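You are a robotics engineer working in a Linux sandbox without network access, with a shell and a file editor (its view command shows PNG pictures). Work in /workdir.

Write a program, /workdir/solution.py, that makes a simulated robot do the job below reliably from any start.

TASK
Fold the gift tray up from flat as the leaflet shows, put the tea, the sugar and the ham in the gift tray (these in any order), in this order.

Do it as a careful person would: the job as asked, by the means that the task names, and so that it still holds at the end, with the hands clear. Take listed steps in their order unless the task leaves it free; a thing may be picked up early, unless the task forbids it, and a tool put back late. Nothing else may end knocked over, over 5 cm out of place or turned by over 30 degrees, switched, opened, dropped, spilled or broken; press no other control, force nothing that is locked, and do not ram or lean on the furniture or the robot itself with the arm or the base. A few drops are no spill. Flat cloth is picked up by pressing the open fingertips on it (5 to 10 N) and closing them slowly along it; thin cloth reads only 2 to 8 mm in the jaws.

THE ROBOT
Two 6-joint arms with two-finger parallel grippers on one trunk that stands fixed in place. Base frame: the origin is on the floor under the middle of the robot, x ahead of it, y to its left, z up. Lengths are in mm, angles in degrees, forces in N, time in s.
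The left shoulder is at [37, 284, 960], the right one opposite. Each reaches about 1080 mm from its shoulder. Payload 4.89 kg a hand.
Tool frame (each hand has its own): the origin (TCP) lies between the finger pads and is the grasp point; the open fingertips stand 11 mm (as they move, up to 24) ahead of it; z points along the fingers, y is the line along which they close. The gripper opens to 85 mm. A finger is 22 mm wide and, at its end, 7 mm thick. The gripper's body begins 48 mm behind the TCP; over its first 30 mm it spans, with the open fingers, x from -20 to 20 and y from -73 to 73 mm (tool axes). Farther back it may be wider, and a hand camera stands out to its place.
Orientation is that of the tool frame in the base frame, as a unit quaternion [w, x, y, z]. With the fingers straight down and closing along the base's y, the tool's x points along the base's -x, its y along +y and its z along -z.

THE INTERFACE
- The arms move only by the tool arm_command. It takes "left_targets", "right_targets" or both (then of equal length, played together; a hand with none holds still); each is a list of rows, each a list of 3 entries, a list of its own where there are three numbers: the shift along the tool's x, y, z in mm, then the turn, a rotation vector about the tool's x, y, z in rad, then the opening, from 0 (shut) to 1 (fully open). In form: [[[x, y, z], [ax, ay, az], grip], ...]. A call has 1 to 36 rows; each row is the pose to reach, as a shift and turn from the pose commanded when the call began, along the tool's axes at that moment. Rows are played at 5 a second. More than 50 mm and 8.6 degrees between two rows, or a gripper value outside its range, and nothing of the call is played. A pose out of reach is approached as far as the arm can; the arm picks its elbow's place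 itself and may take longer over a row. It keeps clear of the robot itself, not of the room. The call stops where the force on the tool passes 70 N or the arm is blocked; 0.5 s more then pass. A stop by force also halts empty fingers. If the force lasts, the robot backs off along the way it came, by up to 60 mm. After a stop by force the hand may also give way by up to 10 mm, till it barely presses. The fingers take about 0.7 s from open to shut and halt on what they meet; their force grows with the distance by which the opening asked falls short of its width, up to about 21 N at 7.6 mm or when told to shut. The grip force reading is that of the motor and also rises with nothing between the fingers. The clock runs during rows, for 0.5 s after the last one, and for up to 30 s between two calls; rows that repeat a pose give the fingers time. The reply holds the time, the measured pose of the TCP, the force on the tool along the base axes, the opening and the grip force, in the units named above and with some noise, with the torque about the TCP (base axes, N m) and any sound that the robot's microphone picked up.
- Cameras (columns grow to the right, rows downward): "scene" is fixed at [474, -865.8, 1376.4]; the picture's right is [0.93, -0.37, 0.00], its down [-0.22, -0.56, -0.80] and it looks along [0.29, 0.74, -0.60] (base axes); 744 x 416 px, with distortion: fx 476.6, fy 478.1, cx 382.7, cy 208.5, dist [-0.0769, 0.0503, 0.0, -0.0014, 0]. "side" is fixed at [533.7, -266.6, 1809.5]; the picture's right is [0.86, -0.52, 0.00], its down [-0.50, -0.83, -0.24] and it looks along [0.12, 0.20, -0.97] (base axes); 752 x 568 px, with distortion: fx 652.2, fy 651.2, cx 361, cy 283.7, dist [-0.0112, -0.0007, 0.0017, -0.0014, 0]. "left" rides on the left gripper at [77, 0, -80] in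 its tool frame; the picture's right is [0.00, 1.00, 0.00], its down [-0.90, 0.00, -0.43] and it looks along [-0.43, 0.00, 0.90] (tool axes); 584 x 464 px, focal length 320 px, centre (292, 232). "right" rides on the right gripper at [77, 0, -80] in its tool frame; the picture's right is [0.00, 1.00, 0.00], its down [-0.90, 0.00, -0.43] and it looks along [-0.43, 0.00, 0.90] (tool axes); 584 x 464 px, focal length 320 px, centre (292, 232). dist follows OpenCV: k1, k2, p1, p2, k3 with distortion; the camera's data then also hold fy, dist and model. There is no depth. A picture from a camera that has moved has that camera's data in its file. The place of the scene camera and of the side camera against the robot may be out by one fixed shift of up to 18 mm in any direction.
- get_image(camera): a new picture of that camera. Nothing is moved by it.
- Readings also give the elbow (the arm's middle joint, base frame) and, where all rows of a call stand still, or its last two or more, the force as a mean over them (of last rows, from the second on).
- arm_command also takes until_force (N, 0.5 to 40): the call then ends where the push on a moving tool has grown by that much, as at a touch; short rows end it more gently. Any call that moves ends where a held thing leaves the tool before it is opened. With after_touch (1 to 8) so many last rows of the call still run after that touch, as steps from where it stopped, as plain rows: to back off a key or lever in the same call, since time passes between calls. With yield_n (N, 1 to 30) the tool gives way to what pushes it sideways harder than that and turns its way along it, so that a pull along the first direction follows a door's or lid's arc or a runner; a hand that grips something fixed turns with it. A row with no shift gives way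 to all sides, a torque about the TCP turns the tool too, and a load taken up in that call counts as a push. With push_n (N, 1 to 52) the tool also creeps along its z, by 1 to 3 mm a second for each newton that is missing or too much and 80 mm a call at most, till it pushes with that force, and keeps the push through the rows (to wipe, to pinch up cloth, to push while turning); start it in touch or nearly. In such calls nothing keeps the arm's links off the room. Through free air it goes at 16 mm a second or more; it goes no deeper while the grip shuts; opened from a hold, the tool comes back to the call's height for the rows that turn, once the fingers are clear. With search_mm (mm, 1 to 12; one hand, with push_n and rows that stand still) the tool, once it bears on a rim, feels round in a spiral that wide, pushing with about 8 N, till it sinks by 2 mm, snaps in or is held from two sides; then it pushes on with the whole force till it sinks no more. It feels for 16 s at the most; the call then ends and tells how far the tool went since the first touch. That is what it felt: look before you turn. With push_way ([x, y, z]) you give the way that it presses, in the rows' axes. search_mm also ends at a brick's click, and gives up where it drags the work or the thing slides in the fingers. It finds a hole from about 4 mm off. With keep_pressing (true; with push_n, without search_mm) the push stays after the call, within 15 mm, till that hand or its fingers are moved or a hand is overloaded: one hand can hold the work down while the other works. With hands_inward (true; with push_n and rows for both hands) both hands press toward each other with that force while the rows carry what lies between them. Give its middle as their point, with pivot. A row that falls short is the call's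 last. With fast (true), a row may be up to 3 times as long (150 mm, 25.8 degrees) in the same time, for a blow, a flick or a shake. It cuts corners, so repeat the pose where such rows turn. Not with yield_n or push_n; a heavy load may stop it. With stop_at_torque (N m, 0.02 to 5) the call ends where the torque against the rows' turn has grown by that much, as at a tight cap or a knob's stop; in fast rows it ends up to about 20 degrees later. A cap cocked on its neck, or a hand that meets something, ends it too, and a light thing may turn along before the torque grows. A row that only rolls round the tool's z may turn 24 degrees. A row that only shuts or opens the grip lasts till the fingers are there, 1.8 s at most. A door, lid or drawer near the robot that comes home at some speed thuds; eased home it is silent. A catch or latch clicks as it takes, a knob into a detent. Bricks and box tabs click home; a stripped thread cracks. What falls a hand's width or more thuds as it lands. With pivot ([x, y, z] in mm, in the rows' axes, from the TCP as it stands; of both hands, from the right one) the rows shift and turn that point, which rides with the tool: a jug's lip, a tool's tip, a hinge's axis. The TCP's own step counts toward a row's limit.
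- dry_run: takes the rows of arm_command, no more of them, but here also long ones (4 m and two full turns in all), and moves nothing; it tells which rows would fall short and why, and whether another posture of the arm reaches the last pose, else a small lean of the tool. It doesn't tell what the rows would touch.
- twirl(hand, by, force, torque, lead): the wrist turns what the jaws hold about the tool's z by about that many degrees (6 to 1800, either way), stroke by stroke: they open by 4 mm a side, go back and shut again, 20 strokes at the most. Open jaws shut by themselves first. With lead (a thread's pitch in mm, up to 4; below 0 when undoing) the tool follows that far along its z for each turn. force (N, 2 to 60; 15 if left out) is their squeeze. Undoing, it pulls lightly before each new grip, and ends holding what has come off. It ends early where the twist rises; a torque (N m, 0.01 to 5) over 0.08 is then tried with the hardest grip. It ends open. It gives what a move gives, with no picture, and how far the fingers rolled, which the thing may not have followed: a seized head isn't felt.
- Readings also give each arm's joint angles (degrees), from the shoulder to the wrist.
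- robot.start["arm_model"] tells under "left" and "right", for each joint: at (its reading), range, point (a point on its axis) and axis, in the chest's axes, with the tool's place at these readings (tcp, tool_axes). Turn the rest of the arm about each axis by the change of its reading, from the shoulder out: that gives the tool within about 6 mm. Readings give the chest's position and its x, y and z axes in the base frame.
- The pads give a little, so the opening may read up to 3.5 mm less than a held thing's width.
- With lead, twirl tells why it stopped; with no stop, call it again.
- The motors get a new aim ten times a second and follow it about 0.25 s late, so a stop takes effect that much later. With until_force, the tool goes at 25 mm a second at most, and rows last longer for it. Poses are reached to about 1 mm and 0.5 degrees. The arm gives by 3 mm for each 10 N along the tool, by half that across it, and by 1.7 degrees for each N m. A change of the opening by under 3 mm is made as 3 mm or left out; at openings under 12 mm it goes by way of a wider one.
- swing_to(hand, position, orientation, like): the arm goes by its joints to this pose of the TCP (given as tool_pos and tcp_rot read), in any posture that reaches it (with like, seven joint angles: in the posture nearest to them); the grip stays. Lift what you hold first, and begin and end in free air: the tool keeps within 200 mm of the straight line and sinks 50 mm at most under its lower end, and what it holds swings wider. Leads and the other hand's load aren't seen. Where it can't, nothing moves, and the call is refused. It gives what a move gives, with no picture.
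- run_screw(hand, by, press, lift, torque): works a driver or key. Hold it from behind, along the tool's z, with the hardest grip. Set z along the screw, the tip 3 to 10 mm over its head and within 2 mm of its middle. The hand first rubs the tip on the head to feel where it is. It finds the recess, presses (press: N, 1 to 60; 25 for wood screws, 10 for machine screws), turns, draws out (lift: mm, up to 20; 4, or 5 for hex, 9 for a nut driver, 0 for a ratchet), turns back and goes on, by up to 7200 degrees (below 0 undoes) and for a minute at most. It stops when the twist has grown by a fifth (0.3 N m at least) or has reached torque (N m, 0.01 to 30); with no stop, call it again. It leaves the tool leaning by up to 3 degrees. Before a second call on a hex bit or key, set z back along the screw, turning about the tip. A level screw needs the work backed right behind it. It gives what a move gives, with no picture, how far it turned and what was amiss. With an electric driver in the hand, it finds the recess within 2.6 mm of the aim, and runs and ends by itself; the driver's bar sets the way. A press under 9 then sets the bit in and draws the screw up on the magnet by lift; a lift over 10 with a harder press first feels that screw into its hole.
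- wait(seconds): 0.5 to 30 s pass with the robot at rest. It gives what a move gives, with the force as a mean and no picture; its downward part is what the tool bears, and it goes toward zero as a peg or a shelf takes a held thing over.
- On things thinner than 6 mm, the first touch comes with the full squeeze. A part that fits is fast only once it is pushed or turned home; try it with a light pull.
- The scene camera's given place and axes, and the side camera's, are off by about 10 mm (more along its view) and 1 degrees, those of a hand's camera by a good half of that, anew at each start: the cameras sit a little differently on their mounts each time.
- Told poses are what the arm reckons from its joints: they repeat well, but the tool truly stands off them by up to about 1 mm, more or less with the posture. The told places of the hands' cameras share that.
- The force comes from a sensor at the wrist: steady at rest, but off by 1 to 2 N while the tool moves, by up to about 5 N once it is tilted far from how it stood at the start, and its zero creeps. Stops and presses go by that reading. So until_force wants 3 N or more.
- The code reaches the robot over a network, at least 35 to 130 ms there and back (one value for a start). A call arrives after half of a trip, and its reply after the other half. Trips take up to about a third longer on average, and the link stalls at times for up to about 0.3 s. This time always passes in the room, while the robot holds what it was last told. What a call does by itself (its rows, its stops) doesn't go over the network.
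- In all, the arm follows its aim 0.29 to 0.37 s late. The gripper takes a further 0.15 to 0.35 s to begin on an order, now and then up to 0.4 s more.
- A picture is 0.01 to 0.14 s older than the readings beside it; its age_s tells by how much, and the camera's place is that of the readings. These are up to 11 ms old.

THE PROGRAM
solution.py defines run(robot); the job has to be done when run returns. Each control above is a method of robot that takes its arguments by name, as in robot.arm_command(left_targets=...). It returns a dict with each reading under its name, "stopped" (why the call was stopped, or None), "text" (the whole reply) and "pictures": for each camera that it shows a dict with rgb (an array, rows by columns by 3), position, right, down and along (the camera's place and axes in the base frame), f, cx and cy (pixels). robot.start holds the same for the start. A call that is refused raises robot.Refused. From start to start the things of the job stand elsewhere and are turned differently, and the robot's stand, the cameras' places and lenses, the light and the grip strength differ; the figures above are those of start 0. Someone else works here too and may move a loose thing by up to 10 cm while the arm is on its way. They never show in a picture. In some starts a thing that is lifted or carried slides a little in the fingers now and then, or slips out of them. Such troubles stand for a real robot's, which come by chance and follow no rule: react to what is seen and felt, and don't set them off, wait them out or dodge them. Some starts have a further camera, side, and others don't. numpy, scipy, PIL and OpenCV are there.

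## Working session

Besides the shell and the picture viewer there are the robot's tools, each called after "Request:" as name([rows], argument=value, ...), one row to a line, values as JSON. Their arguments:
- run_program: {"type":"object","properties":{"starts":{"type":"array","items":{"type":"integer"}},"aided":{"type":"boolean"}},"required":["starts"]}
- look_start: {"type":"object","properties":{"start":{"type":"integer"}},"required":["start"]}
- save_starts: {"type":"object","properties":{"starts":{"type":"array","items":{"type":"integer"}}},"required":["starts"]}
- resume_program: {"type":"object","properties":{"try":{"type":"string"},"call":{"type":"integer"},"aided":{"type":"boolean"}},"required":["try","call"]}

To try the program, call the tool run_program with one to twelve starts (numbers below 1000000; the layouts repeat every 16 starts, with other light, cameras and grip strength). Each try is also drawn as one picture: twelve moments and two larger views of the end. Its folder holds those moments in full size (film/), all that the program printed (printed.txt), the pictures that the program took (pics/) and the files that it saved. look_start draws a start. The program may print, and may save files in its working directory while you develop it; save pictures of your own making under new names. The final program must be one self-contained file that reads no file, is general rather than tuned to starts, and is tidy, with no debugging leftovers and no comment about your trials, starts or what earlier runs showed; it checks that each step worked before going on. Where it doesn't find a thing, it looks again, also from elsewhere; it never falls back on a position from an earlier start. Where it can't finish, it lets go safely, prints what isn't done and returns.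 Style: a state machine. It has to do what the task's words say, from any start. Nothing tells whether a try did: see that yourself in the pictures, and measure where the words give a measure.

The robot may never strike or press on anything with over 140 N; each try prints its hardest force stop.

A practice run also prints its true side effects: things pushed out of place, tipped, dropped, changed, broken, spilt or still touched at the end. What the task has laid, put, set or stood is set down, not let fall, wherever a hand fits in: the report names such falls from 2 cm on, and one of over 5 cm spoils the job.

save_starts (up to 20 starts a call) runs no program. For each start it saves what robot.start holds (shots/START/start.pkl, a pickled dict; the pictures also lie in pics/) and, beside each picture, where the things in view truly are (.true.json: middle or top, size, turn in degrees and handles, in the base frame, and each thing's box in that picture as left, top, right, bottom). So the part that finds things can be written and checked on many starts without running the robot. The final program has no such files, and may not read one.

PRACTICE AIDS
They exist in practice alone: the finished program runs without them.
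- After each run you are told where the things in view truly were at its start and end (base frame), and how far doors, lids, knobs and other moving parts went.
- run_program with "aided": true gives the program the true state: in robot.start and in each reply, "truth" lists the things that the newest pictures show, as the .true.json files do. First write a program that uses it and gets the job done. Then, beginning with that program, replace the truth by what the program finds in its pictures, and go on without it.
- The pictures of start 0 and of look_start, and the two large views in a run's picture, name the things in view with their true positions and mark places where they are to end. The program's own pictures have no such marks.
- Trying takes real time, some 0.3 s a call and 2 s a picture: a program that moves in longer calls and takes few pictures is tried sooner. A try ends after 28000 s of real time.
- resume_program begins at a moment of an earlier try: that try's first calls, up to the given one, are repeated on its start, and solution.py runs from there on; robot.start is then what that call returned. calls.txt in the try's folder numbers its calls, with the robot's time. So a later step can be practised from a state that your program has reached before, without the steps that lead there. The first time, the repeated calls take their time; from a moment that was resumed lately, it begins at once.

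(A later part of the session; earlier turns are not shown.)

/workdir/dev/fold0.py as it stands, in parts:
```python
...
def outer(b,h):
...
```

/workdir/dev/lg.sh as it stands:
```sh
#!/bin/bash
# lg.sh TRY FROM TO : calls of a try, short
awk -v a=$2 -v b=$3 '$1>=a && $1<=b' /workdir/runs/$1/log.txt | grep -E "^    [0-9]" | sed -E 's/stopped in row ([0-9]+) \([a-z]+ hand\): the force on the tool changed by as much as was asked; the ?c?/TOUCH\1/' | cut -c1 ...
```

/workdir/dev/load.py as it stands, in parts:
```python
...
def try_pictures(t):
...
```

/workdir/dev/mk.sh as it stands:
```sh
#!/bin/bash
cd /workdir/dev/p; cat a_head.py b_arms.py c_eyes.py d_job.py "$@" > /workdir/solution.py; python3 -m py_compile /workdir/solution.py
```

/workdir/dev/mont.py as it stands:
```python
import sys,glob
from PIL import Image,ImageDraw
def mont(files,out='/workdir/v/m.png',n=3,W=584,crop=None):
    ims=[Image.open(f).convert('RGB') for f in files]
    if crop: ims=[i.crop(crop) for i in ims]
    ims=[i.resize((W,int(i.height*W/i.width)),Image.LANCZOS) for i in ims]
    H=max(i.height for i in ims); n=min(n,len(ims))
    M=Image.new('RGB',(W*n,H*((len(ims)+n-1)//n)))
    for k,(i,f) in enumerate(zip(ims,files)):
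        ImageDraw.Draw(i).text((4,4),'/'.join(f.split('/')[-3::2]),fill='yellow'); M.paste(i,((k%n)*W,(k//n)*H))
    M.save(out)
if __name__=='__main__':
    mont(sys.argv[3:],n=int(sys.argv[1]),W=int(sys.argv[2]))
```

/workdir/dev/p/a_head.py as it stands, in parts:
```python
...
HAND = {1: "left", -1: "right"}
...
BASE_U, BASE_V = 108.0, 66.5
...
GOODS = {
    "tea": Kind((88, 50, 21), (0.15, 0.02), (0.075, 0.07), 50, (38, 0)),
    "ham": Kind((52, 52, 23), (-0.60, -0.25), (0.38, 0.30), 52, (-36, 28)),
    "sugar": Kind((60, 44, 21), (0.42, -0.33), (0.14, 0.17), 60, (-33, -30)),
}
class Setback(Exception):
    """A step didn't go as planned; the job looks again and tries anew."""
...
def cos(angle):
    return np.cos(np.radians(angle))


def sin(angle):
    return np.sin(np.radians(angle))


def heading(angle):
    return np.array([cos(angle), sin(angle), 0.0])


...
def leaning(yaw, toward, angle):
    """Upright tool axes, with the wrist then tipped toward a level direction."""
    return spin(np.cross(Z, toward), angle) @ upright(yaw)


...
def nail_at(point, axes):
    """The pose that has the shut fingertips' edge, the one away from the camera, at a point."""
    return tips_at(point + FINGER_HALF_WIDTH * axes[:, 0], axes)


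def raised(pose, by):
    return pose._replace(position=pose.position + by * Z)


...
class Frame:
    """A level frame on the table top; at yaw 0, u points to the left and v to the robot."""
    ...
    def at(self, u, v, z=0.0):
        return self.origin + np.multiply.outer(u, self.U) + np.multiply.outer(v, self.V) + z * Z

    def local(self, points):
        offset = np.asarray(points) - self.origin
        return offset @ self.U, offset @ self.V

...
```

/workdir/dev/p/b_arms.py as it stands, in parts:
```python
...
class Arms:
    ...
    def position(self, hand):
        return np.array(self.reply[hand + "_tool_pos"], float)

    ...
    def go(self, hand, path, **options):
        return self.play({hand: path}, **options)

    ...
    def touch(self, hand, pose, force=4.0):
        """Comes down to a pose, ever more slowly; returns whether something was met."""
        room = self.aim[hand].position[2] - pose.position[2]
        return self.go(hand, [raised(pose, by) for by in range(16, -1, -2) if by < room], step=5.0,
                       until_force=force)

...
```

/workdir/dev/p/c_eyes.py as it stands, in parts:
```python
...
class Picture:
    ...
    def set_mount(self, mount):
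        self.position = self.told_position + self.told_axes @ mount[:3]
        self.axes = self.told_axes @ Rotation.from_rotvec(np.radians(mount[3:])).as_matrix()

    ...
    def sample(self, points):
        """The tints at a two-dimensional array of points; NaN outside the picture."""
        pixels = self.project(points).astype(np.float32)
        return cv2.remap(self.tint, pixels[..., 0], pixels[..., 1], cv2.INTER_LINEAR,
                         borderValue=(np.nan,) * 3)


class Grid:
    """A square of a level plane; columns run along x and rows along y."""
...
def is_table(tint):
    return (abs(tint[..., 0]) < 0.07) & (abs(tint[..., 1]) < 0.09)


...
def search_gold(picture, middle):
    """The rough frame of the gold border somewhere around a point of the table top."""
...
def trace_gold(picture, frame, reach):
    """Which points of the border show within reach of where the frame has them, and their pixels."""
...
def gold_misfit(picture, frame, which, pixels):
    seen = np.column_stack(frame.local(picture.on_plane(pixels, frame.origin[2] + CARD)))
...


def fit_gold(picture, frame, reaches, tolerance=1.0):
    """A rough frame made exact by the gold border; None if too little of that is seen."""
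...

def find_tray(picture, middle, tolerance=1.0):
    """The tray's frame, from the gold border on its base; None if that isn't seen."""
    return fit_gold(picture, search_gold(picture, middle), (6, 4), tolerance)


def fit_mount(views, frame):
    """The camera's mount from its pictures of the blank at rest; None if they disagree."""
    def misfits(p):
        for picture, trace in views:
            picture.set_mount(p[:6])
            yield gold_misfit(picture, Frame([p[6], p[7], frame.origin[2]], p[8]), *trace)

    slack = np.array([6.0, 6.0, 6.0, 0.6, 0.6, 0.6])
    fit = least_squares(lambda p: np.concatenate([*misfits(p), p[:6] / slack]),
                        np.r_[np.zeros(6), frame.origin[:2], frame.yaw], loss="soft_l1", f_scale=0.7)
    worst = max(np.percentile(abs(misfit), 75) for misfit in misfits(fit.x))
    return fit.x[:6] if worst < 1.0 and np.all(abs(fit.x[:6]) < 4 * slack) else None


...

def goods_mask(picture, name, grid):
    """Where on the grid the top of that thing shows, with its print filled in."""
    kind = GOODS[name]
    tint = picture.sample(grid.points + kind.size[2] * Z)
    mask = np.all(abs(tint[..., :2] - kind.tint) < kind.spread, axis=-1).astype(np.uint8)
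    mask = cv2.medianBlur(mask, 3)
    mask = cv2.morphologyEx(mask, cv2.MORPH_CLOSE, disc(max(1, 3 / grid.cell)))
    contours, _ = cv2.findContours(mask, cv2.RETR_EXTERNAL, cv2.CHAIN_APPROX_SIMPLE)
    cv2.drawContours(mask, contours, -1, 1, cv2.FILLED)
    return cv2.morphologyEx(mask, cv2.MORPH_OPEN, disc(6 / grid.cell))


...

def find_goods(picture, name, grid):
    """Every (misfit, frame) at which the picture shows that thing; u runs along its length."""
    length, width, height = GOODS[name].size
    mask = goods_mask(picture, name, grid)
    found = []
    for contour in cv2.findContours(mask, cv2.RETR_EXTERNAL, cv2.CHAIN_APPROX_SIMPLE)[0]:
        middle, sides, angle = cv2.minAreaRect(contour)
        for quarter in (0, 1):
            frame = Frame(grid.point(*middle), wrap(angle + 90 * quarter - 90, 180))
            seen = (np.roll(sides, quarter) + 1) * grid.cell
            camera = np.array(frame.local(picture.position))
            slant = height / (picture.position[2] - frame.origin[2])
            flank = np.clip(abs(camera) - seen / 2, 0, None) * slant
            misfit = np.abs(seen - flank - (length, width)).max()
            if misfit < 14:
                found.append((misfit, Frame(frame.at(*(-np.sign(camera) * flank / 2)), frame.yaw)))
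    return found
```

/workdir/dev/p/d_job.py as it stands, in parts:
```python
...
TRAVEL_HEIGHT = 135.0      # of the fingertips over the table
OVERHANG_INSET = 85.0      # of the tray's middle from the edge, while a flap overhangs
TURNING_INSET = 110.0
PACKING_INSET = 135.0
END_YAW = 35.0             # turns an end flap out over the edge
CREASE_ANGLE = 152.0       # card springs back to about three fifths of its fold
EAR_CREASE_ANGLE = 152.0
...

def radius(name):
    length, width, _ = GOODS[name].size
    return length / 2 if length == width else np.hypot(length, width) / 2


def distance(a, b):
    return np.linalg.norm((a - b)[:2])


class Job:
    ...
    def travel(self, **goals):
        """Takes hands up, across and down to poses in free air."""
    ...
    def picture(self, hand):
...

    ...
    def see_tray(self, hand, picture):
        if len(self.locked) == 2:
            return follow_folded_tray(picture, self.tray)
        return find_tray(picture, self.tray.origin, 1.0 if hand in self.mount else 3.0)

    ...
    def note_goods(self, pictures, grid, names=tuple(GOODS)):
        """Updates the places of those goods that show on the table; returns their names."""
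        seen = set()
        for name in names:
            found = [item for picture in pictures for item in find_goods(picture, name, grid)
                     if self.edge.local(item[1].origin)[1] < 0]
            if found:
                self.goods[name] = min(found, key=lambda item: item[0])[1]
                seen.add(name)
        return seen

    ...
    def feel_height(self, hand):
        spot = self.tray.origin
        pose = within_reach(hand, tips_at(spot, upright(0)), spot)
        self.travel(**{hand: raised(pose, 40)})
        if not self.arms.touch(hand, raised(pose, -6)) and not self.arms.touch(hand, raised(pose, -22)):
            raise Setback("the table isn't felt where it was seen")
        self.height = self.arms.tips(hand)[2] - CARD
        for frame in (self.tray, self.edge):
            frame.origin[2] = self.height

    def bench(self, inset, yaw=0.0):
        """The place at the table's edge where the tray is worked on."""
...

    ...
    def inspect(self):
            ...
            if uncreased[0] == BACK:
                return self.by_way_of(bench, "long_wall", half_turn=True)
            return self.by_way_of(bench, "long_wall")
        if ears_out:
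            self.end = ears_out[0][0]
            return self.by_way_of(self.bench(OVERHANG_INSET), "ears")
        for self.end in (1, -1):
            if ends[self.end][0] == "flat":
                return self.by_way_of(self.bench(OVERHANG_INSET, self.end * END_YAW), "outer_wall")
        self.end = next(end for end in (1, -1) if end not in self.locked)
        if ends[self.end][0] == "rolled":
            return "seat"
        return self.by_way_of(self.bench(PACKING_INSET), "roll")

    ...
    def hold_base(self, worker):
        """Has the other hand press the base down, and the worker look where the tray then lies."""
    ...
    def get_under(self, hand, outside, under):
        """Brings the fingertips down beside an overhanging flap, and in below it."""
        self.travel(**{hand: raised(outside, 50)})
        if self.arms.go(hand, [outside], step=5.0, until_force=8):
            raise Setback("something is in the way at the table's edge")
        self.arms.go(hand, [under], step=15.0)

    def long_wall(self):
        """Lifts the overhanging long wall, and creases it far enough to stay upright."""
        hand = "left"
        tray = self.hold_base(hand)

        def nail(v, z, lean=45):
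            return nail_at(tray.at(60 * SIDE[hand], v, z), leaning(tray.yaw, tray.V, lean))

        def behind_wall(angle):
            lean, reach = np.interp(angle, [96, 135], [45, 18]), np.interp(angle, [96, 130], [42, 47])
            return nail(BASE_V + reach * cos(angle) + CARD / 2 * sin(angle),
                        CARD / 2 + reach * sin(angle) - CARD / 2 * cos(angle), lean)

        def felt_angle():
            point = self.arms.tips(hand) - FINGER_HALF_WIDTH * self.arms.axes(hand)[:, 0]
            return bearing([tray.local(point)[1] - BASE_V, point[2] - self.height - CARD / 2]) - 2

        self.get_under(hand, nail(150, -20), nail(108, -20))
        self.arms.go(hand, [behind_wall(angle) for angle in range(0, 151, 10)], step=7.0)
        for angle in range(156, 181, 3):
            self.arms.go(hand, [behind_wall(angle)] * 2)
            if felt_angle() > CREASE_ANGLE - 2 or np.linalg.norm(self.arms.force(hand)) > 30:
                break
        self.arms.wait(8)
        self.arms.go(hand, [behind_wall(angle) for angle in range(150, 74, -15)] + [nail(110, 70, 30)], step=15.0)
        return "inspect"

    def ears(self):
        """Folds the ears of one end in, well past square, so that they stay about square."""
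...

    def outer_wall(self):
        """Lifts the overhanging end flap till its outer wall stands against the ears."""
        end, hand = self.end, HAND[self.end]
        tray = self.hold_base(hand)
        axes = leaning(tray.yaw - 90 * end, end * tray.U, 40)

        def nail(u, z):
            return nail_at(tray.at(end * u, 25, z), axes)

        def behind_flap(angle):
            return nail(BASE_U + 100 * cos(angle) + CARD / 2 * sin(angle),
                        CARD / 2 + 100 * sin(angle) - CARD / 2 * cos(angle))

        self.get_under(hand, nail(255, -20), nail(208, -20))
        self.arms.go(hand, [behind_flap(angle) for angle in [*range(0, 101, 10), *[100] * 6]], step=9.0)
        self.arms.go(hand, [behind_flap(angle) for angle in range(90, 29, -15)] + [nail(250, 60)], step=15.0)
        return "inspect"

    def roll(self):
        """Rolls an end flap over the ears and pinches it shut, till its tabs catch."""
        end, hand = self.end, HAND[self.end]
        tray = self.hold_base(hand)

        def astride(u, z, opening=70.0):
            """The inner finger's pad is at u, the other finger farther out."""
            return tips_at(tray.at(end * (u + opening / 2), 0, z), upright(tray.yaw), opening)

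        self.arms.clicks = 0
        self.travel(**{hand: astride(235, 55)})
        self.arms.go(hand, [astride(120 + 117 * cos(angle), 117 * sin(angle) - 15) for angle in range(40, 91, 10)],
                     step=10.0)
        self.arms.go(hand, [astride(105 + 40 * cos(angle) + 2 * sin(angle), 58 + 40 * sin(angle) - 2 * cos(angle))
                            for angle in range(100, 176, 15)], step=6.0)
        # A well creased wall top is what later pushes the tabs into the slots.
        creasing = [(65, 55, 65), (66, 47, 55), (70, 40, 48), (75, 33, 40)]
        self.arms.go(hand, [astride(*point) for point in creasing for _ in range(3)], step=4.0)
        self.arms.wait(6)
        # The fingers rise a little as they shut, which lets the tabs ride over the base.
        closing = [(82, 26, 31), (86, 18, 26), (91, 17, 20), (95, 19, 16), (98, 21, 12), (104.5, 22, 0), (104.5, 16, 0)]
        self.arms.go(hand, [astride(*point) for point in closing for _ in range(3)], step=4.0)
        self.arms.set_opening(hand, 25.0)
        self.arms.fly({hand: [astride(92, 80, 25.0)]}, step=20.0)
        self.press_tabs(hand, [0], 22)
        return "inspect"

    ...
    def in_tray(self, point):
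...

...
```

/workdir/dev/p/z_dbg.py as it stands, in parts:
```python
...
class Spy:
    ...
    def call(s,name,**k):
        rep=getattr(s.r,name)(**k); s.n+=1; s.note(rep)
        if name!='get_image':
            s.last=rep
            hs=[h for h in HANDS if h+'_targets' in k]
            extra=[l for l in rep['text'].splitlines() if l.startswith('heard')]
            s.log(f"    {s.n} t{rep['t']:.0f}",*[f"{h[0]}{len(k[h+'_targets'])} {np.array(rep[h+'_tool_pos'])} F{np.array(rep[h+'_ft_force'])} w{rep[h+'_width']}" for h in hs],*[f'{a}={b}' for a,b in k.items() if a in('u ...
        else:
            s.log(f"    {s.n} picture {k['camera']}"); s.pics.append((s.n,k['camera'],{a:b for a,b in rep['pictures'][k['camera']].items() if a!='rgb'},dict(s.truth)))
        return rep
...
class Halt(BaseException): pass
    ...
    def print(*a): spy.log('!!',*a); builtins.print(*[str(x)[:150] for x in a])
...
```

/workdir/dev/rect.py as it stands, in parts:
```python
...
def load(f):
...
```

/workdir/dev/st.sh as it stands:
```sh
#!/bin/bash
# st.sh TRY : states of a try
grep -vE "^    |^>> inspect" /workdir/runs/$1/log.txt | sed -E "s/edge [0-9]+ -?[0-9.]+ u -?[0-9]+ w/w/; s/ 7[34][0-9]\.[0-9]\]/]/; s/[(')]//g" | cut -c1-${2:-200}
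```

```bash
cd /workdir; cut -c1-260 runs/030_start12/why.txt | awk 'NR%7==2 || NR%7==6 || NR%7==5'; python3 - <<'E'
import json,glob
for s in range(16):
    d=json.load(open(glob.glob(f'/workdir/shots/{s}/**/*scene*.true.json',recursive=True)[0]))
    L=d if isinstance(d,list) else d.get('things',d)
    print(s,[(t['name'],[round(v) for v in t['centre'][:2]]) for t in L if 'gift tray ' not in t['name']])
E
```

```text
('up z22', 0) 
('up z22', 180) 
('up z22', 240) left hand would fall short: row 2 (row 2: the arm would meet the robot's body; short by 4.0 mm and 0.0 degrees; no clear posture reaches the last pose from here; it does with the tool turned by [-15.0, 0.0, 0.0] degrees about the base axes)
('up yaw90 z27', 0) 
('up yaw90 z27', 180) 
('up yaw90 z27', 240) left hand would fall short: row 2 (row 2: the arm would meet the robot's body; short by 14.0 mm and 0.0 degrees; no clear posture reaches the last pose from here; it does with the tool turned by [0.0, -15.0, 0.0] degrees about the base ax
('up yaw-90 z27', 0) 
('up yaw-90 z27', 180) 
('up yaw-90 z27', 240) left hand would fall short: row 2 (row 2: the arm would meet the robot's body; short by 15.0 mm and 0.0 degrees; no clear posture reaches the last pose from here; it does with the tool turned by [0.0, 15.0, 0.0] degrees about the base ax
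('lean20 z-30', 0) left hand would fall short: row 2 (row 2: the arm would meet the robot's body; short by 15.0 mm and 0.0 degrees; no clear posture reaches the last pose from here; it does with the tool turned by [-10.0, 11.0, -4.0] degrees about the base axe
('lean20 z-30', 180) left hand would fall short: row 2 (row 2: the arm would meet the robot's body; short by 73.0 mm and 0.0 degrees; no clear posture reaches the last pose from here; it does with the tool turned by [0.0, 15.0, 0.0] degrees about the base axes
('lean20 z-30', 240) left hand would fall short: row 2 (row 2: the arm would meet the robot's body; short by 78.0 mm and 0.0 degrees; another posture of the arm reaches the last pose)
('lean30 z-25', 0) left hand would fall short: row 2 (row 2: the arm would meet the robot's body; short by 29.0 mm and 0.0 degrees; no clear posture reaches the last pose from here; it does with the tool turned by [-9.0, 11.0, -5.0] degrees about the base axes
('lean30 z-25', 180) left hand would fall short: row 2 (row 2: the arm would meet the robot's body; short by 108.0 mm and 0.0 degrees; no clear posture reaches the last pose from here; it does with the tool turned by [0.0, 15.0, 0.0] degrees about the base axe
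('lean30 z-25', 240) left hand would fall short: row 2 (row 2: the arm would meet the robot's body; short by 120.0 mm and 0.0 degrees; no clear posture reaches the last pose from here; it does with the tool turned by [-9.0, 11.0, -5.0] degrees about the base a
('lean38 z-22', 0) left hand would fall short: row 2 (row 2: the arm would meet the robot's body; short by 51.0 mm and 0.0 degrees; no clear posture reaches the last pose from here; it does with the tool turned by [0.0, 15.0, 0.0] degrees about the base axes)
('lean38 z-22', 180) left hand would fall short: row 2 (row 2: the arm would meet the robot's body; short by 7.0 mm and 0.0 degrees; no clear posture reaches the last pose from here; it does with the tool turned by [0.0, 15.0, 0.0] degrees about the base axes)
('lean38 z-22', 240) left hand would fall short: row 2 (row 2: the arm would meet the robot's body; short by 24.0 mm and 0.0 degrees; no clear posture reaches the last pose from here; it does with the tool turned by [-8.0, 11.0, -7.0] degrees about the base ax
0 [('gift tray', [741, -61]), ('tea', [703, 298]), ('sugar', [787, -511]), ('ham', [892, -293])]
1 [('gift tray', [600, -141]), ('tea', [597, 267]), ('sugar', [819, -352]), ('ham', [733, -377])]
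2 [('gift tray', [803, -60]), ('tea', [761, 326]), ('sugar', [685, -358]), ('ham', [913, -384])]
3 [('gift tray', [566, 41]), ('tea', [522, 345]), ('sugar', [721, -347]), ('ham', [604, -303])]
4 [('gift tray', [665, -2]), ('tea', [719, 278]), ('sugar', [486, -193]), ('ham', [564, -348])]
5 [('gift tray', [719, 100]), ('tea', [864, 385]), ('sugar', [573, -391]), ('ham', [711, -272])]
6 [('gift tray', [827, -89]), ('tea', [711, 207]), ('sugar', [819, -440]), ('ham', [951, -383])]
7 [('gift tray', [773, 26]), ('tea', [889, 367]), ('sugar', [723, -334]), ('ham', [810, -284])]
8 [('gift tray', [822, -199]), ('tea', [793, 188]), ('sugar', [651, -233]), ('ham', [623, -343])]
9 [('gift tray', [739, 50]), ('tea', [860, 376]), ('sugar', [714, -182]), ('ham', [811, -196])]
10 [('gift tray', [795, -123]), ('tea', [931, 170]), ('sugar', [576, -439]), ('ham', [767, -393])]
11 [('gift tray', [664, -70]), ('tea', [844, 173]), ('sugar', [712, -446]), ('ham', [795, -383])]
12 [('gift tray', [563, 30]), ('tea', [655, 265]), ('sugar', [641, -466]), ('ham', [546, -450])]
13 [('gift tray', [763, -107]), ('tea', [686, 231]), ('sugar', [795, -382]), ('ham', [647, -437])]
14 [('gift tray', [760, 13]), ('tea', [910, 304]), ('sugar', [772, -351]), ('ham', [673, -245])]
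15 [('gift tray', [560, -103]), ('tea', [766, 209]), ('sugar', [613, -319]), ('ham', [639, -418])]
```

```bash
cd /workdir; dev/st.sh 028_start1 220 | head -30; dev/lg.sh 028_start1 1 75 150 | head -80
```

```text
>> survey after call 0
== survey: tray [ 604.2 -137.9  729.7] 0.0 edge 461 0.3 u None    -> calibrate 
>> calibrate after call 8
!! Setback at the step calibrate: the views of the blank disagree
>> calibrate after call 38
!! Setback at the step calibrate: the views of the blank disagree
>> calibrate after call 53
!! Setback at the step calibrate: the views of the blank disagree
>> calibrate after call 68
!! Setback at the step calibrate: the views of the blank disagree
>> calibrate after call 82
== calibrate: tray [ 600.6 -140.4 ] 84.3 edge 458 0.4 u None  {tea: [1236.0, 345.0], -56, ham: [735.0, -376.0], -27, sugar: [822.0, -352.0], 35} {right: array[ 1.8, -2.4, -3.6, -0.2, -0.2, -0.1], left: array[ -2.5,   5.8
== inspect: tray [ 600.3 -140.5 ] 84.3 w [0, 0] e [0, 0, 0, 0] [flat, 0, flat, 0]   -> slide 
>> slide after call 106
== inspect: tray [523.7  -1.3] 22.6 w [4, 0] e [0, 0, 0, 0] [flat, 0, flat, 0]   -> clear 
>> clear after call 120
== inspect: tray [524.   -1.5] 22.6 w [4, 0] e [0, 0, 0, 0] [flat, 0, flat, 0]   -> slide 
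>> slide after call 137
== inspect: tray [545.6   1.2] 5.9 w [2, 0] e [0, -4, 0, 0] [flat, 0, flat, 0]   -> slide 
>> slide after call 148
== inspect: tray [542.8   1.4] 1.3 w [2, 0] e [-4, -4, 0, 0] [flat, 0, flat, 0]   -> long_wall 
>> long_wall after call 159
== inspect: tray [542.9   1.5] 1.3 w [0, 0] e [0, -4, 0, 0] [flat, 0, flat, 0]   -> long_wall 
>> long_wall after call 188
== inspect: tray [543.2   1.3] 1.4 w [0, 0] e [0, -4, 0, 0] [flat, 0, flat, 0]   -> long_wall 
>> long_wall after call 219
== inspect: tray [543.5   1.3] 1.4 w [0, 0] e [0, -4, 0, 0] [flat, 0, flat, 0]   -> long_wall 
>> long_wall after call 250
== inspect: tray [543.4   1.5] 1.5 w [0, 0] e [0, -4, 0, 0] [flat, 0, flat, 0]   -> long_wall 
>> long_wall after call 278
    1 t3 l7 [ 499.8  230.1 1129.7] F[-0.2 -0.1 -0.3] w0.0 r7 [ 499.9 -230.  1130.3] F[ 0.2 -0.2 -0.2] w0.0  w 0 0 |l e 0 0 o 0 ? ? |r e 0 0 o -0 -0 -0
    2 picture left
    3 picture right
    4 t6 l5 [ 689.1  249.9 1130.9] F[-0.3  0.  -0.8] w0.0 r5 [ 689.4 -249.6 1131.4] F[ 0.1 -0.1 -0.3] w0.0  w 0 0 |l e 0 0 o 0 0 0 |r e 0 0 o -0 -0 -0
    5 t8 r1 [ 690.5 -250.5 1128.4] F[-0.2  0.1  0.1] w0.0  w 0 0 |l e 0 0 o 0 0 0 |r e 0 0 o -0 -0 -0 | 600 -141 741 174.0 
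    6 t8 r1 [ 690.  -249.5 1130.3] F[-0.1 -0.2 -0.5] w0.0  w 0 0 |l e 0 0 o 0 0 0 |r e 0 0 o -0 -0 -0 | 600 -141 741 174.0 
    7 picture left
    8 picture right
    9 t12 l7 [499.9 260.2 943.3] F[-0.1  0.  -0.6] w0.0  w 0 0 |l e 0 0 o 0 0 0 |r e 0 0 o -0 -0 -0 | 600 -141 741 174.0 
    10 t14 r5 [ 621.3 -138.3  980. ] F[ 0.2 -0.5  0. ] w0.0  w 0 0 |l e 0 0 o 0 0 0 |r e 0 0 o -0 -0 -0 | 600 -141 741 174.0 
    11 picture right
    12 t17 r11 [ 605.5 -124.4  979.7] F[0.4 0.2 0. ] w0.0  w 0 0 |l e 0 0 o 0 0 0 |r e 0 0 o -0 -0 -0 | 600 -141 741 174.0 
    13 picture right
    14 t21 r14 [ 600.5 -137.7  793.2] F[-0.4 -0.1  0.5] w0.0  w 0 0 |l e 0 0 o 0 0 0 |r e 0 0 o -0 -0 -0 | 600 -141 741 174.0 
    15 t23 r14 [ 600.8 -137.7  766.9] F[0.1 0.4 0.7] w0.0 until_force=4.0 TOUCH8 w 0 0 |l e 0 0 o 0 -0 -0 |r e 0 0 o 0 -0 -0 | 600 -141 741 174.0 
    16 t25 r6 [ 600.3 -137.9  899.1] F[ 0.   0.1 -0.5] w0.0  w 0 0 |l e 0 0 o 0 -0 -0 |r e 0 0 o 0 -0 -0 | 600 -141 741 174.0 
    17 t26 r3 [ 618.1 -137.   990.2] F[ 0.  -0.4 -0.1] w0.0  w 0 0 |l e 0 0 o 0 -0 -0 |r e 0 0 o 0 -0 -0 | 600 -141 741 174.0 
    18 picture right
    19 t29 r9 [ 611.7 -169.   900.2] F[-0.2  0.6  0.2] w0.0  w 0 0 |l e 0 0 o 0 -0 -0 |r e 0 0 o 0 -0 -0 | 600 -141 741 174.0 
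    20 picture right
    21 t32 r10 [ 639.8 -136.4  870.3] F[-0.2  0.1 -0.1] w0.0  w 0 0 |l e 0 0 o 0 -0 -0 |r e 0 0 o 0 -0 -0 | 600 -141 741 174.0 
    22 picture right
    23 t33 r2 [ 639.8 -136.5  898.9] F[ 0.2  0.3 -0.6] w0.0  w 0 0 |l e 0 0 o 0 -0 -0 |r e 0 0 o 0 -0 -0 | 600 -141 741 174.0 
    24 t36 r9 [ 612.3 -105.1  900.1] F[ 0.4 -0.3  0.2] w0.0  w 0 0 |l e 0 0 o 0 -0 -0 |r e 0 0 o 0 -0 -0 | 600 -141 741 174.0 
    25 picture right
    26 t39 r10 [ 498.5 -477.3  953.1] F[ 0.   0.3 -0.2] w0.0  w 0 0 |l e 0 0 o 0 -0 -0 |r e 0 0 o 0 -0 -0 | 600 -141 741 174.0 
    27 t40 r1 [ 500.5 -475.8  954. ] F[-0.2  0.  -0.1] w0.0  w 0 0 |l e 0 0 o 0 -0 -0 |r e 0 0 o 0 -0 -0 | 600 -141 741 174.0 
    28 t42 l11 [ 618.3 -136.8  988.8] F[-0.1  0.4  0. ] w0.0  w 0 0 |l e 0 0 o 0 -0 -0 |r e 0 0 o 0 -0 -0 | 600 -141 741 174.0 
    29 t43 l1 [ 619.5 -136.4  990.2] F[-0.5  0.7  0. ] w0.0  w 0 0 |l e 0 0 o 0 -0 -0 |r e 0 0 o 0 -0 -0 | 600 -141 741 174.0 
    30 picture left
    31 t46 l9 [ 613.6 -168.6  900.5] F[-0.2  0.6  0. ] w0.0  w 0 0 |l e 0 0 o 0 -0 -0 |r e 0 0 o 0 -0 -0 | 600 -141 741 174.0 
    32 picture left
    33 t49 l10 [ 641.4 -136.3  870.9] F[-0.3  0.5  0.4] w0.0  w 0 0 |l e 0 0 o 0 -0 -0 |r e 0 0 o 0 -0 -0 | 600 -141 741 174.0 
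    34 picture left
    35 t50 l2 [ 641.3 -136.6  898.9] F[-0.3  0.5 -0.1] w0.0  w 0 0 |l e 0 0 o 0 -0 -0 |r e 0 0 o 0 -0 -0 | 600 -141 741 174.0 
    36 t53 l9 [ 613.8 -105.3  900.2] F[-0.4  0.3 -0.1] w0.0  w 0 0 |l e 0 0 o 0 -0 -0 |r e 0 0 o 0 -0 -0 | 600 -141 741 174.0 
    37 picture left
    38 t56 l10 [499.9 261.  953.9] F[ 0.2  0.1 -0.4] w0.0  w 0 0 |l e 0 0 o 0 -0 -0 |r e 0 0 o 0 -0 -0 | 600 -141 741 174.0 
    39 t59 r11 [ 601.6 -118.4  991.9] F[-0.3 -0.1 -0.3] w0.0  w 0 0 |l e 0 0 o 0 -0 -0 |r e 0 0 o 0 -0 -0 | 600 -141 741 174.0 
    40 t60 r1 [ 603.  -119.4  990.1] F[-0.2  0.  -0.3] w0.0  w 0 0 |l e 0 0 o 0 -0 -0 |r e 0 0 o 0 -0 -0 | 600 -141 741 174.0 
    41 picture right
    42 t63 r11 [ 499.2 -481.5  954.3] F[ 0.4  0.3 -0.1] w0.0  w 0 0 |l e 0 0 o 0 -0 -0 |r e 0 0 o 0 -0 -0 | 600 -141 741 174.0 
    43 t66 l11 [ 617.1 -140.4  991. ] F[ 0.2  0.6 -0.4] w0.0  w 0 0 |l e 0 0 o 0 -0 -0 |r e 0 0 o 0 -0 -0 | 600 -141 741 174.0 
    44 picture left
    45 t68 l9 [ 611.4 -172.1  900.5] F[-0.3  0.3 -0.3] w0.0  w 0 0 |l e 0 0 o 0 -0 -0 |r e 0 0 o 0 -0 -0 | 600 -141 741 174.0 
    46 picture left
    47 t71 l10 [ 640.1 -140.   870.7] F[-0.1  0.7  0.4] w0.0  w 0 0 |l e 0 0 o 0 -0 -0 |r e 0 0 o 0 -0 -0 | 600 -141 741 174.0 
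    48 picture left
    49 t73 l2 [ 639.5 -140.1  898.7] F[-0.2  0.5 -0.6] w0.0  w 0 0 |l e 0 0 o 0 -0 -0 |r e 0 0 o 0 -0 -0 | 600 -141 741 174.0 
    50 t75 l9 [ 611.7 -108.5  900.5] F[-0.2  0.6 -0.2] w0.0  w 0 0 |l e 0 0 o 0 -0 -0 |r e 0 0 o 0 -0 -0 | 600 -141 741 174.0 
    51 picture left
    52 t78 l10 [499.6 260.1 955.5] F[-0.6  0.2  0. ] w0.0  w 0 0 |l e 0 0 o 0 -0 -0 |r e 0 0 o 0 -0 -0 | 600 -141 741 174.0 
    53 t79 l1 [499.8 259.7 953.5] F[-0.3  0.2 -0.1] w0.0  w 0 0 |l e 0 0 o 0 -0 -0 |r e 0 0 o 0 -0 -0 | 600 -141 741 174.0 
    54 t82 r11 [ 603.6 -123.5  991. ] F[-0.3 -0.2 -0.1] w0.0  w 0 0 |l e 0 0 o 0 -0 -0 |r e 0 0 o 0 -0 -0 | 600 -141 741 174.0 
    55 t83 r1 [ 602.4 -124.2  990. ] F[-0.3 -0.1 -0.1] w0.0  w 0 0 |l e 0 0 o 0 -0 -0 |r e 0 0 o 0 -0 -0 | 600 -141 741 174.0 
    56 picture right
    57 t86 r11 [ 499.4 -481.   954. ] F[0.5 0.4 0.1] w0.0  w 0 0 |l e 0 0 o 0 -0 -0 |r e 0 0 o 0 -0 -0 | 600 -141 741 174.0 
    58 t89 l11 [ 618.7 -141.1  988.4] F[-0.2  0.5 -0.5] w0.0  w 0 0 |l e 0 0 o 0 -0 -0 |r e 0 0 o 0 -0 -0 | 600 -141 741 174.0 
    59 t90 l1 [ 618.3 -141.3  990.7] F[0.1 0.7 0. ] w0.0  w 0 0 |l e 0 0 o 0 -0 -0 |r e 0 0 o 0 -0 -0 | 600 -141 741 174.0 
    60 picture left
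    61 t93 l9 [ 612.7 -172.9  900.3] F[-0.1  0.6 -0.1] w0.0  w 0 0 |l e 0 0 o 0 -0 -0 |r e 0 0 o 0 -0 -0 | 600 -141 741 174.0 
    62 picture left
    63 t96 l10 [ 640.  -141.1  870.6] F[-0.1  0.6 -0.1] w0.0  w 0 0 |l e 0 0 o 0 -0 -0 |r e 0 0 o 0 -0 -0 | 600 -141 741 174.0 
    64 picture left
    65 t97 l2 [ 639.9 -141.1  898.8] F[ 0.1  0.2 -0.5] w0.0  w 0 0 |l e 0 0 o 0 -0 -0 |r e 0 0 o 0 -0 -0 | 600 -141 741 174.0 
    66 t100 l9 [ 612.  -109.1  900.2] F[-0.2  0.   0.4] w0.0  w 0 0 |l e 0 0 o 0 -0 -0 |r e 0 0 o 0 -0 -0 | 600 -141 741 174.0 
    67 picture left
    68 t102 l10 [500.3 260.6 953. ] F[-0.1  0.4  0.1] w0.0  w 0 0 |l e 0 0 o 0 -0 -0 |r e 0 0 o 0 -0 -0 | 600 -141 741 174.0 
    69 t106 r11 [ 602.1 -123.1  991. ] F[-0.1 -0.4 -0.3] w0.0  w 0 0 |l e 0 0 o 0 -0 -0 |r e 0 0 o 0 -0 -0 | 600 -141 741 174.0 
    70 picture right
    71 t109 r11 [ 499.9 -481.4  954. ] F[ 0.   0.5 -0.1] w0.0  w 0 0 |l e 0 0 o 0 -0 -0 |r e 0 0 o 0 -0 -0 | 600 -141 741 174.0 
    72 t112 l11 [ 618.8 -141.1  990. ] F[-0.4  0.4 -0.1] w0.0  w 0 0 |l e 0 0 o 0 -0 -0 |r e 0 0 o 0 -0 -0 | 600 -141 741 174.0 
    73 picture left
    74 t114 l9 [ 612.8 -172.5  900.2] F[0.  0.9 0. ] w0.0  w 0 0 |l e 0 0 o 0 -0 -0 |r e 0 0 o 0 -0 -0 | 600 -141 741 174.0 
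    75 picture left
```

```bash
cd /workdir; head -c 1500 runs/029_start12/printed.txt 2>/dev/null || ls runs | tail; grep -n -i "short" runs/028_start12/calls.txt | head -5; sed -n 60,75p runs/028_start12/calls.txt | cut -c1-300
```

```text
lean 45 -> left hand would fall short: row 3 (row 3: the arm would meet the robot's body; short by 26.0 mm and 0.0 degrees; no clear posture reaches the last pose from here; it does with the tool turned by [-8.0, 10.0, -7.0] degrees about the base axes)
lean 35 -> every row is in reach
lean 25 -> every row is in reach
lean 15 -> every row is in reach
t: 115.1
left_tool_pos: [519.6, 86.0, 940.3]
left_tcp_rot: [-0.001, -0.025, 1.0, 0.002]
left_ft_force: [-0.1, -0.1, 0.2]
left_ft_torque: [-0.01, 0.0, 0.01]
left_width: 0.0
left_gripper_force: 35.4
left_joint angles: [22.4, 14.9, 0.0, 103.7, 118.4, 90.1, 25.3]
left_elbow: [158.8, 372.1, 1371.0]
right_tool_pos: [507.7, -55.7, 765.9]
right_tcp_rot: [-0.002, -0.022, 0.996, 0.081]
right_ft_force: [-4.8, -2.8, 24.3]
right_still pressing with: 25
right_ft_torque: [-0.03, 0.18, 0.02]
right_width: 0.0
right_gripper_force: 33.9
right_joint angles: [21.9, 31.1, 0.0, 114.9, 149.1, 81.2, 19.6]
right_elbow: [261.1, -331.9, 1324.1]
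left joints allow a turn about the tool's z of: [200.0, -150.0]
chest position: [-0.5, -0.1, 960.0]
chest axes: [[1.0, 0.0, 0.0005], [0.0, 1.0, 0.0], [-0.0005, 0.0, 1.0]]
{'left': {'at': [12.85, 13.98, 0.0, 87.79, 101.79, 89.96, 12.91], 'range': [[-170.0, 170.0], [-95.0, 112.0], [0.0, 0.0], [2.0, 164.0], [-66.0, 273.0], [-170.0, 170.0], [-175.0, 175.0]], 'point': [[60.0, 420.0, 0.0], [29.3, 285.5, 0.0], [29.3, 285.5, 0.0], [158.5, 390.3, 412.4], [532.7, 305.0, 332.5], [504.4, 181.2, 332.5], [601.9, 158.8, 232.5]], 'a60 94.0 s arm_command
61 95.7 s arm_command
62 97.7 s arm_command
63 98.6 s arm_command
64 100.6 s arm_command
65 101.5 s arm_command
66 103.1 s arm_command
67 103.1 s get_image
68 105.5 s arm_command
69 110.2 s arm_command
70 111.8 s arm_command
71 114.8 s arm_command
72 115.8 s arm_command
73 115.8 s get_image
74 118.5 s arm_command
75 121.3 s arm_command
```

```bash
cd /workdir; cat > /tmp/t1.py <<'E'
import sys,time; sys.path.insert(0,'/workdir/dev')
from load import *
P,h=try_pictures('028_start1')
mid=np.array([600.6,-140.4,h])
for ns in ((30,32,34,37),(44,46,48,51),(18,20,22,25)):
    views=[]
    for n,cam,p,truth,f in P:
        if n not in ns: continue
        res=[]
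        best=None
        for d in (0,-10,10,-20,20):
            p.set_mount(np.array([0,0,d,0,0,0.]))
            t0=time.time()
            fr=find_tray(p,mid,2.0)
            if fr is None: res.append(None); continue
            w,px=trace_gold(p,fr,4)
            m=gold_misfit(p,fr,w,px)
            res.append((len(w),round(float(np.percentile(abs(m),75)),1)))
            k=np.sum(abs(m)<1)
            if best is None or k>best[0]: best=(k,(p,(w,px)))
        print(n,cam,res,'%.2f'%(time.time()-t0))
        if best: views.append(best[1])
    print(fit_mount(views,Frame(mid,84.3)))
E
python3 /tmp/t1.py
```

```text
30 left [None, None, (59, 0.3), (104, 0.3), (57, 0.7)] 0.11
32 left [(60, 0.6), None, (57, 0.7), (104, 0.3), (48, 1.0)] 0.11
34 left [(49, 0.1), (80, 2.7), (46, 0.1), (82, 0.3), (44, 0.1)] 0.10
37 left [(58, 0.5), None, (57, 0.7), (104, 0.3), (48, 1.1)] 0.10
[ -3.    5.9 -17.8  -0.1   0.1  -0.1]
44 left [None, None, (58, 0.1), (104, 0.4), (57, 0.7)] 0.10
46 left [(56, 0.5), None, (57, 0.7), (104, 0.3), (48, 1.0)] 0.11
48 left [(49, 0.1), (80, 2.6), (47, 0.1), (83, 0.3), (44, 0.1)] 0.10
51 left [(60, 0.6), None, (55, 0.6), (104, 0.3), (48, 1.1)] 0.11
[ -3.3   5.6 -17.9  -0.2   0.2   0. ]
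18 right [(104, 0.7), (104, 1.7), None, None, (59, 0.5)] 0.11
20 right [(104, 0.7), None, None, None, (60, 0.1)] 0.11
22 right [(82, 0.7), (83, 1.7), None, (52, 0.1), (48, 0.1)] 0.11
25 right [(104, 0.7), None, None, None, (60, 0.1)] 0.11
[ 1.8 -2.4 -3.6 -0.2 -0.2 -0.1]
```

```bash
cd /workdir; cat > /tmp/t2.py <<'E'
import sys,time; sys.path.insert(0,'/workdir/dev')
from load import *
P,h=try_pictures('028_start1')
grid=Grid([750.,0,h],750,2.0)
for n,cam,p,truth,f in P:
    if p.position[2]<1190 or n<20: continue
    print(n,cam,f,[(name,round(float(m),1),fr.origin[:2].round()) for name in GOODS for m,fr in find_goods(p,name,grid)])
E
python3 /tmp/t2.py
```

```text
99 left /workdir/runs/028_start1/pics/120_left.png [('tea', 3.8, array([597., 268.]))]
100 right /workdir/runs/028_start1/pics/122_right.png [('ham', 0.6, array([ 735., -376.])), ('ham', 0.6, array([ 735., -376.])), ('sugar', 0.8, array([ 823., -351.]))]
102 left /workdir/runs/028_start1/pics/124_left.png [('tea', 4.7, array([1364.,  559.])), ('tea', 12.5, array([1251.,  285.])), ('tea', 3.5, array([598., 264.]))]
103 right /workdir/runs/028_start1/pics/125_right.png [('tea', 3.5, array([1236.,  345.])), ('ham', 0.6, array([ 734., -378.])), ('ham', 0.6, array([ 734., -378.])), ('sugar', 0.6, array([ 822., -352.]))]
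```

```bash
cd /workdir; python3 dev/mont.py 2 584 runs/028_start1/pics/124_left.png runs/028_start1/pics/125_right.png
```

```text
(no output)
```

View /workdir/v/m.png

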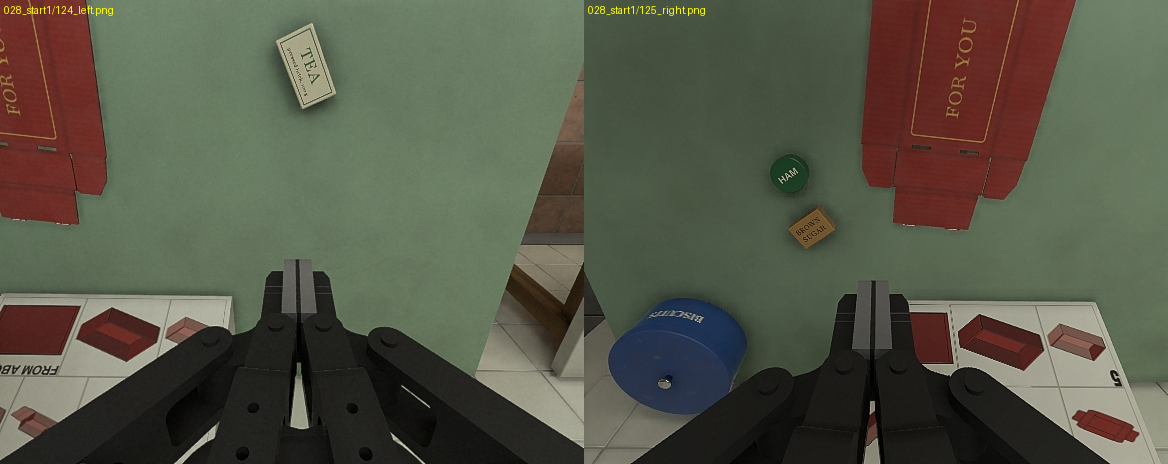

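```bash
cd /workdir; python3 - <<'E'
import re
def sub(f,a,b):
    s=open(f).read(); assert s.count(a)==1,(f,a,s.count(a)); open(f,'w').write(s.replace(a,b))
c='dev/p/c_eyes.py'; d='dev/p/d_job.py'; b='dev/p/b_arms.py'; z='dev/p/z_dbg.py'
sub(c,'''def find_tray(picture, middle, tolerance=1.0):
    """The tray's frame, from the gold border on its base; None if that isn't seen."""
    return fit_gold(picture, search_gold(picture, middle), (6, 4), tolerance)
''','''def find_tray(picture, middle, tolerance=1.0):
    """The tray's frame, from the gold border on its base; None if that isn't seen."""
    return fit_gold(picture, search_gold(picture, middle), (6, 4), tolerance)


def find_tray_uncalibrated(picture, middle):
    """The same for a camera whose distance is in doubt; sets the one at which the border fits best."""
    def try_depth(depth):
        picture.set_mount(np.array([0, 0, depth, 0, 0, 0]))
        frame = find_tray(picture, middle, 2.0)
        return frame, frame and np.sum(abs(gold_misfit(picture, frame, *trace_gold(picture, frame, 4))) < 1.0)

    return try_depth(max(range(-40, 41, 8), key=lambda depth: try_depth(depth)[1] or 0))[0]
''')
sub(c,"slack = np.array([6.0, 6.0, 6.0, 0.6, 0.6, 0.6])","slack = np.array([6.0, 6.0, 10.0, 0.7, 0.7, 0.7])")
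sub(c,'''def find_goods(picture, name, grid):''','''def stands_on_table(picture, name, frame):
    """Whether table top shows around that thing, as it wouldn't around a patch of wall or leaflet."""
    ring = frame.origin + np.multiply.outer(radius(name) + np.array([10, 20]), [heading(a) for a in range(0, 360, 10)])
    return np.mean(is_table(picture.sample(ring))) > 0.3


def find_goods(picture, name, grid):''')
s=open(d).read()
i=s.index('def radius(name):'); j=s.index('def distance(a, b):')
rad=s[i:j]; open(d,'w').write(s[:i]+s[j:])
sub(c,'def goods_mask(picture, name, grid):',rad+'def goods_mask(picture, name, grid):')
sub(d,'''        return find_tray(picture, self.tray.origin, 1.0 if hand in self.mount else 3.0)''','''        return (find_tray if hand in self.mount else find_tray_uncalibrated)(picture, self.tray.origin)''')
sub(d,'''            found = [item for picture in pictures for item in find_goods(picture, name, grid)
                     if self.edge.local(item[1].origin)[1] < 0]
''','''            found = [(misfit, frame) for picture in pictures for misfit, frame in find_goods(picture, name, grid)
                     if stands_on_table(picture, name, frame) or len(self.locked) == 2 and self.in_tray(frame.origin)]
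''')
sub(d,'''        self.travel(**{hand: raised(pose, 40)})
        if not self.arms.touch(hand, raised(pose, -6)) and not self.arms.touch(hand, raised(pose, -22)):
''','''        self.travel(**{hand: raised(pose, 55)})
        if not any(self.arms.touch(hand, raised(pose, -depth)) for depth in (-8, 8, 24, 40)):
''')
sub(d,'''OVERHANG_INSET = 85.0 ''','''OVERHANG_INSET = 88.0 ''')
sub(d,'''END_YAW = 35.0             # turns an end flap out over the edge
''','''END_YAW = 28.0             # turns an end flap's corner out over the edge
LIFT_LEAN = 25.0           # of the fingers that get under a flap
''')
sub(d,"self.bench(OVERHANG_INSET, self.end * END_YAW)","self.bench(TURNING_INSET, self.end * END_YAW)")
sub(d,'''        if self.arms.go(hand, [outside], step=5.0, until_force=8):
            raise Setback("something is in the way at the table's edge")
        self.arms.go(hand, [under], step=15.0)
''','''        if self.arms.go(hand, [outside, under], step=5.0, until_force=8):
            self.arms.go(hand, [outside._replace(position=outside.position + 15 * self.edge.V)])
            raise Setback("something is in the way at the table's edge")
''')
sub(d,"def nail(v, z, lean=45):","def nail(v, z, lean=LIFT_LEAN):")
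sub(d,"np.interp(angle, [96, 135], [45, 18])","np.interp(angle, [96, 135], [LIFT_LEAN, 18])")
sub(d,"nail(150, -20), nail(108, -20))","nail(132, -30), nail(109, -30))")
sub(d,"[nail(110, 70, 30)]","[nail(110, 70)]")
s=open(d).read()
i=s.index('    def outer_wall(self):'); j=s.index('    def roll(self):')
s=s[:i]+'''    def outer_wall(self):
        """Lifts an end flap by its overhanging side, till the outer wall stands against the ears."""
        end, hand = self.end, HAND[self.end]
        tray = self.hold_base(hand)

        def behind_flap(angle, v=50.0):
            return nail_at(tray.at(end * (BASE_U + 95 * cos(angle) + 9 * sin(angle)), v, 95 * sin(angle) - 30 * cos(angle)),
                           leaning(tray.yaw, tray.V, LIFT_LEAN))

        self.get_under(hand, behind_flap(0, v=73.0), behind_flap(0))
        self.arms.go(hand, [behind_flap(angle) for angle in [*range(10, 101, 10), *[100] * 6]], step=9.0)
        self.arms.go(hand, [behind_flap(angle) for angle in range(90, 29, -15)] + [behind_flap(30, v=80.0)], step=15.0)
        return "inspect"

'''+s[j:]
open(d,'w').write(s)
sub(z,"if l.startswith('heard')]","if not l.startswith(('left_','right_','t:','chest','left joints','right joints','stopped'))]")
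E
dev/mk.sh z_dbg.py; grep -n "short" runs/028_start12/log.txt | head -3
```

```text
(no output)
```

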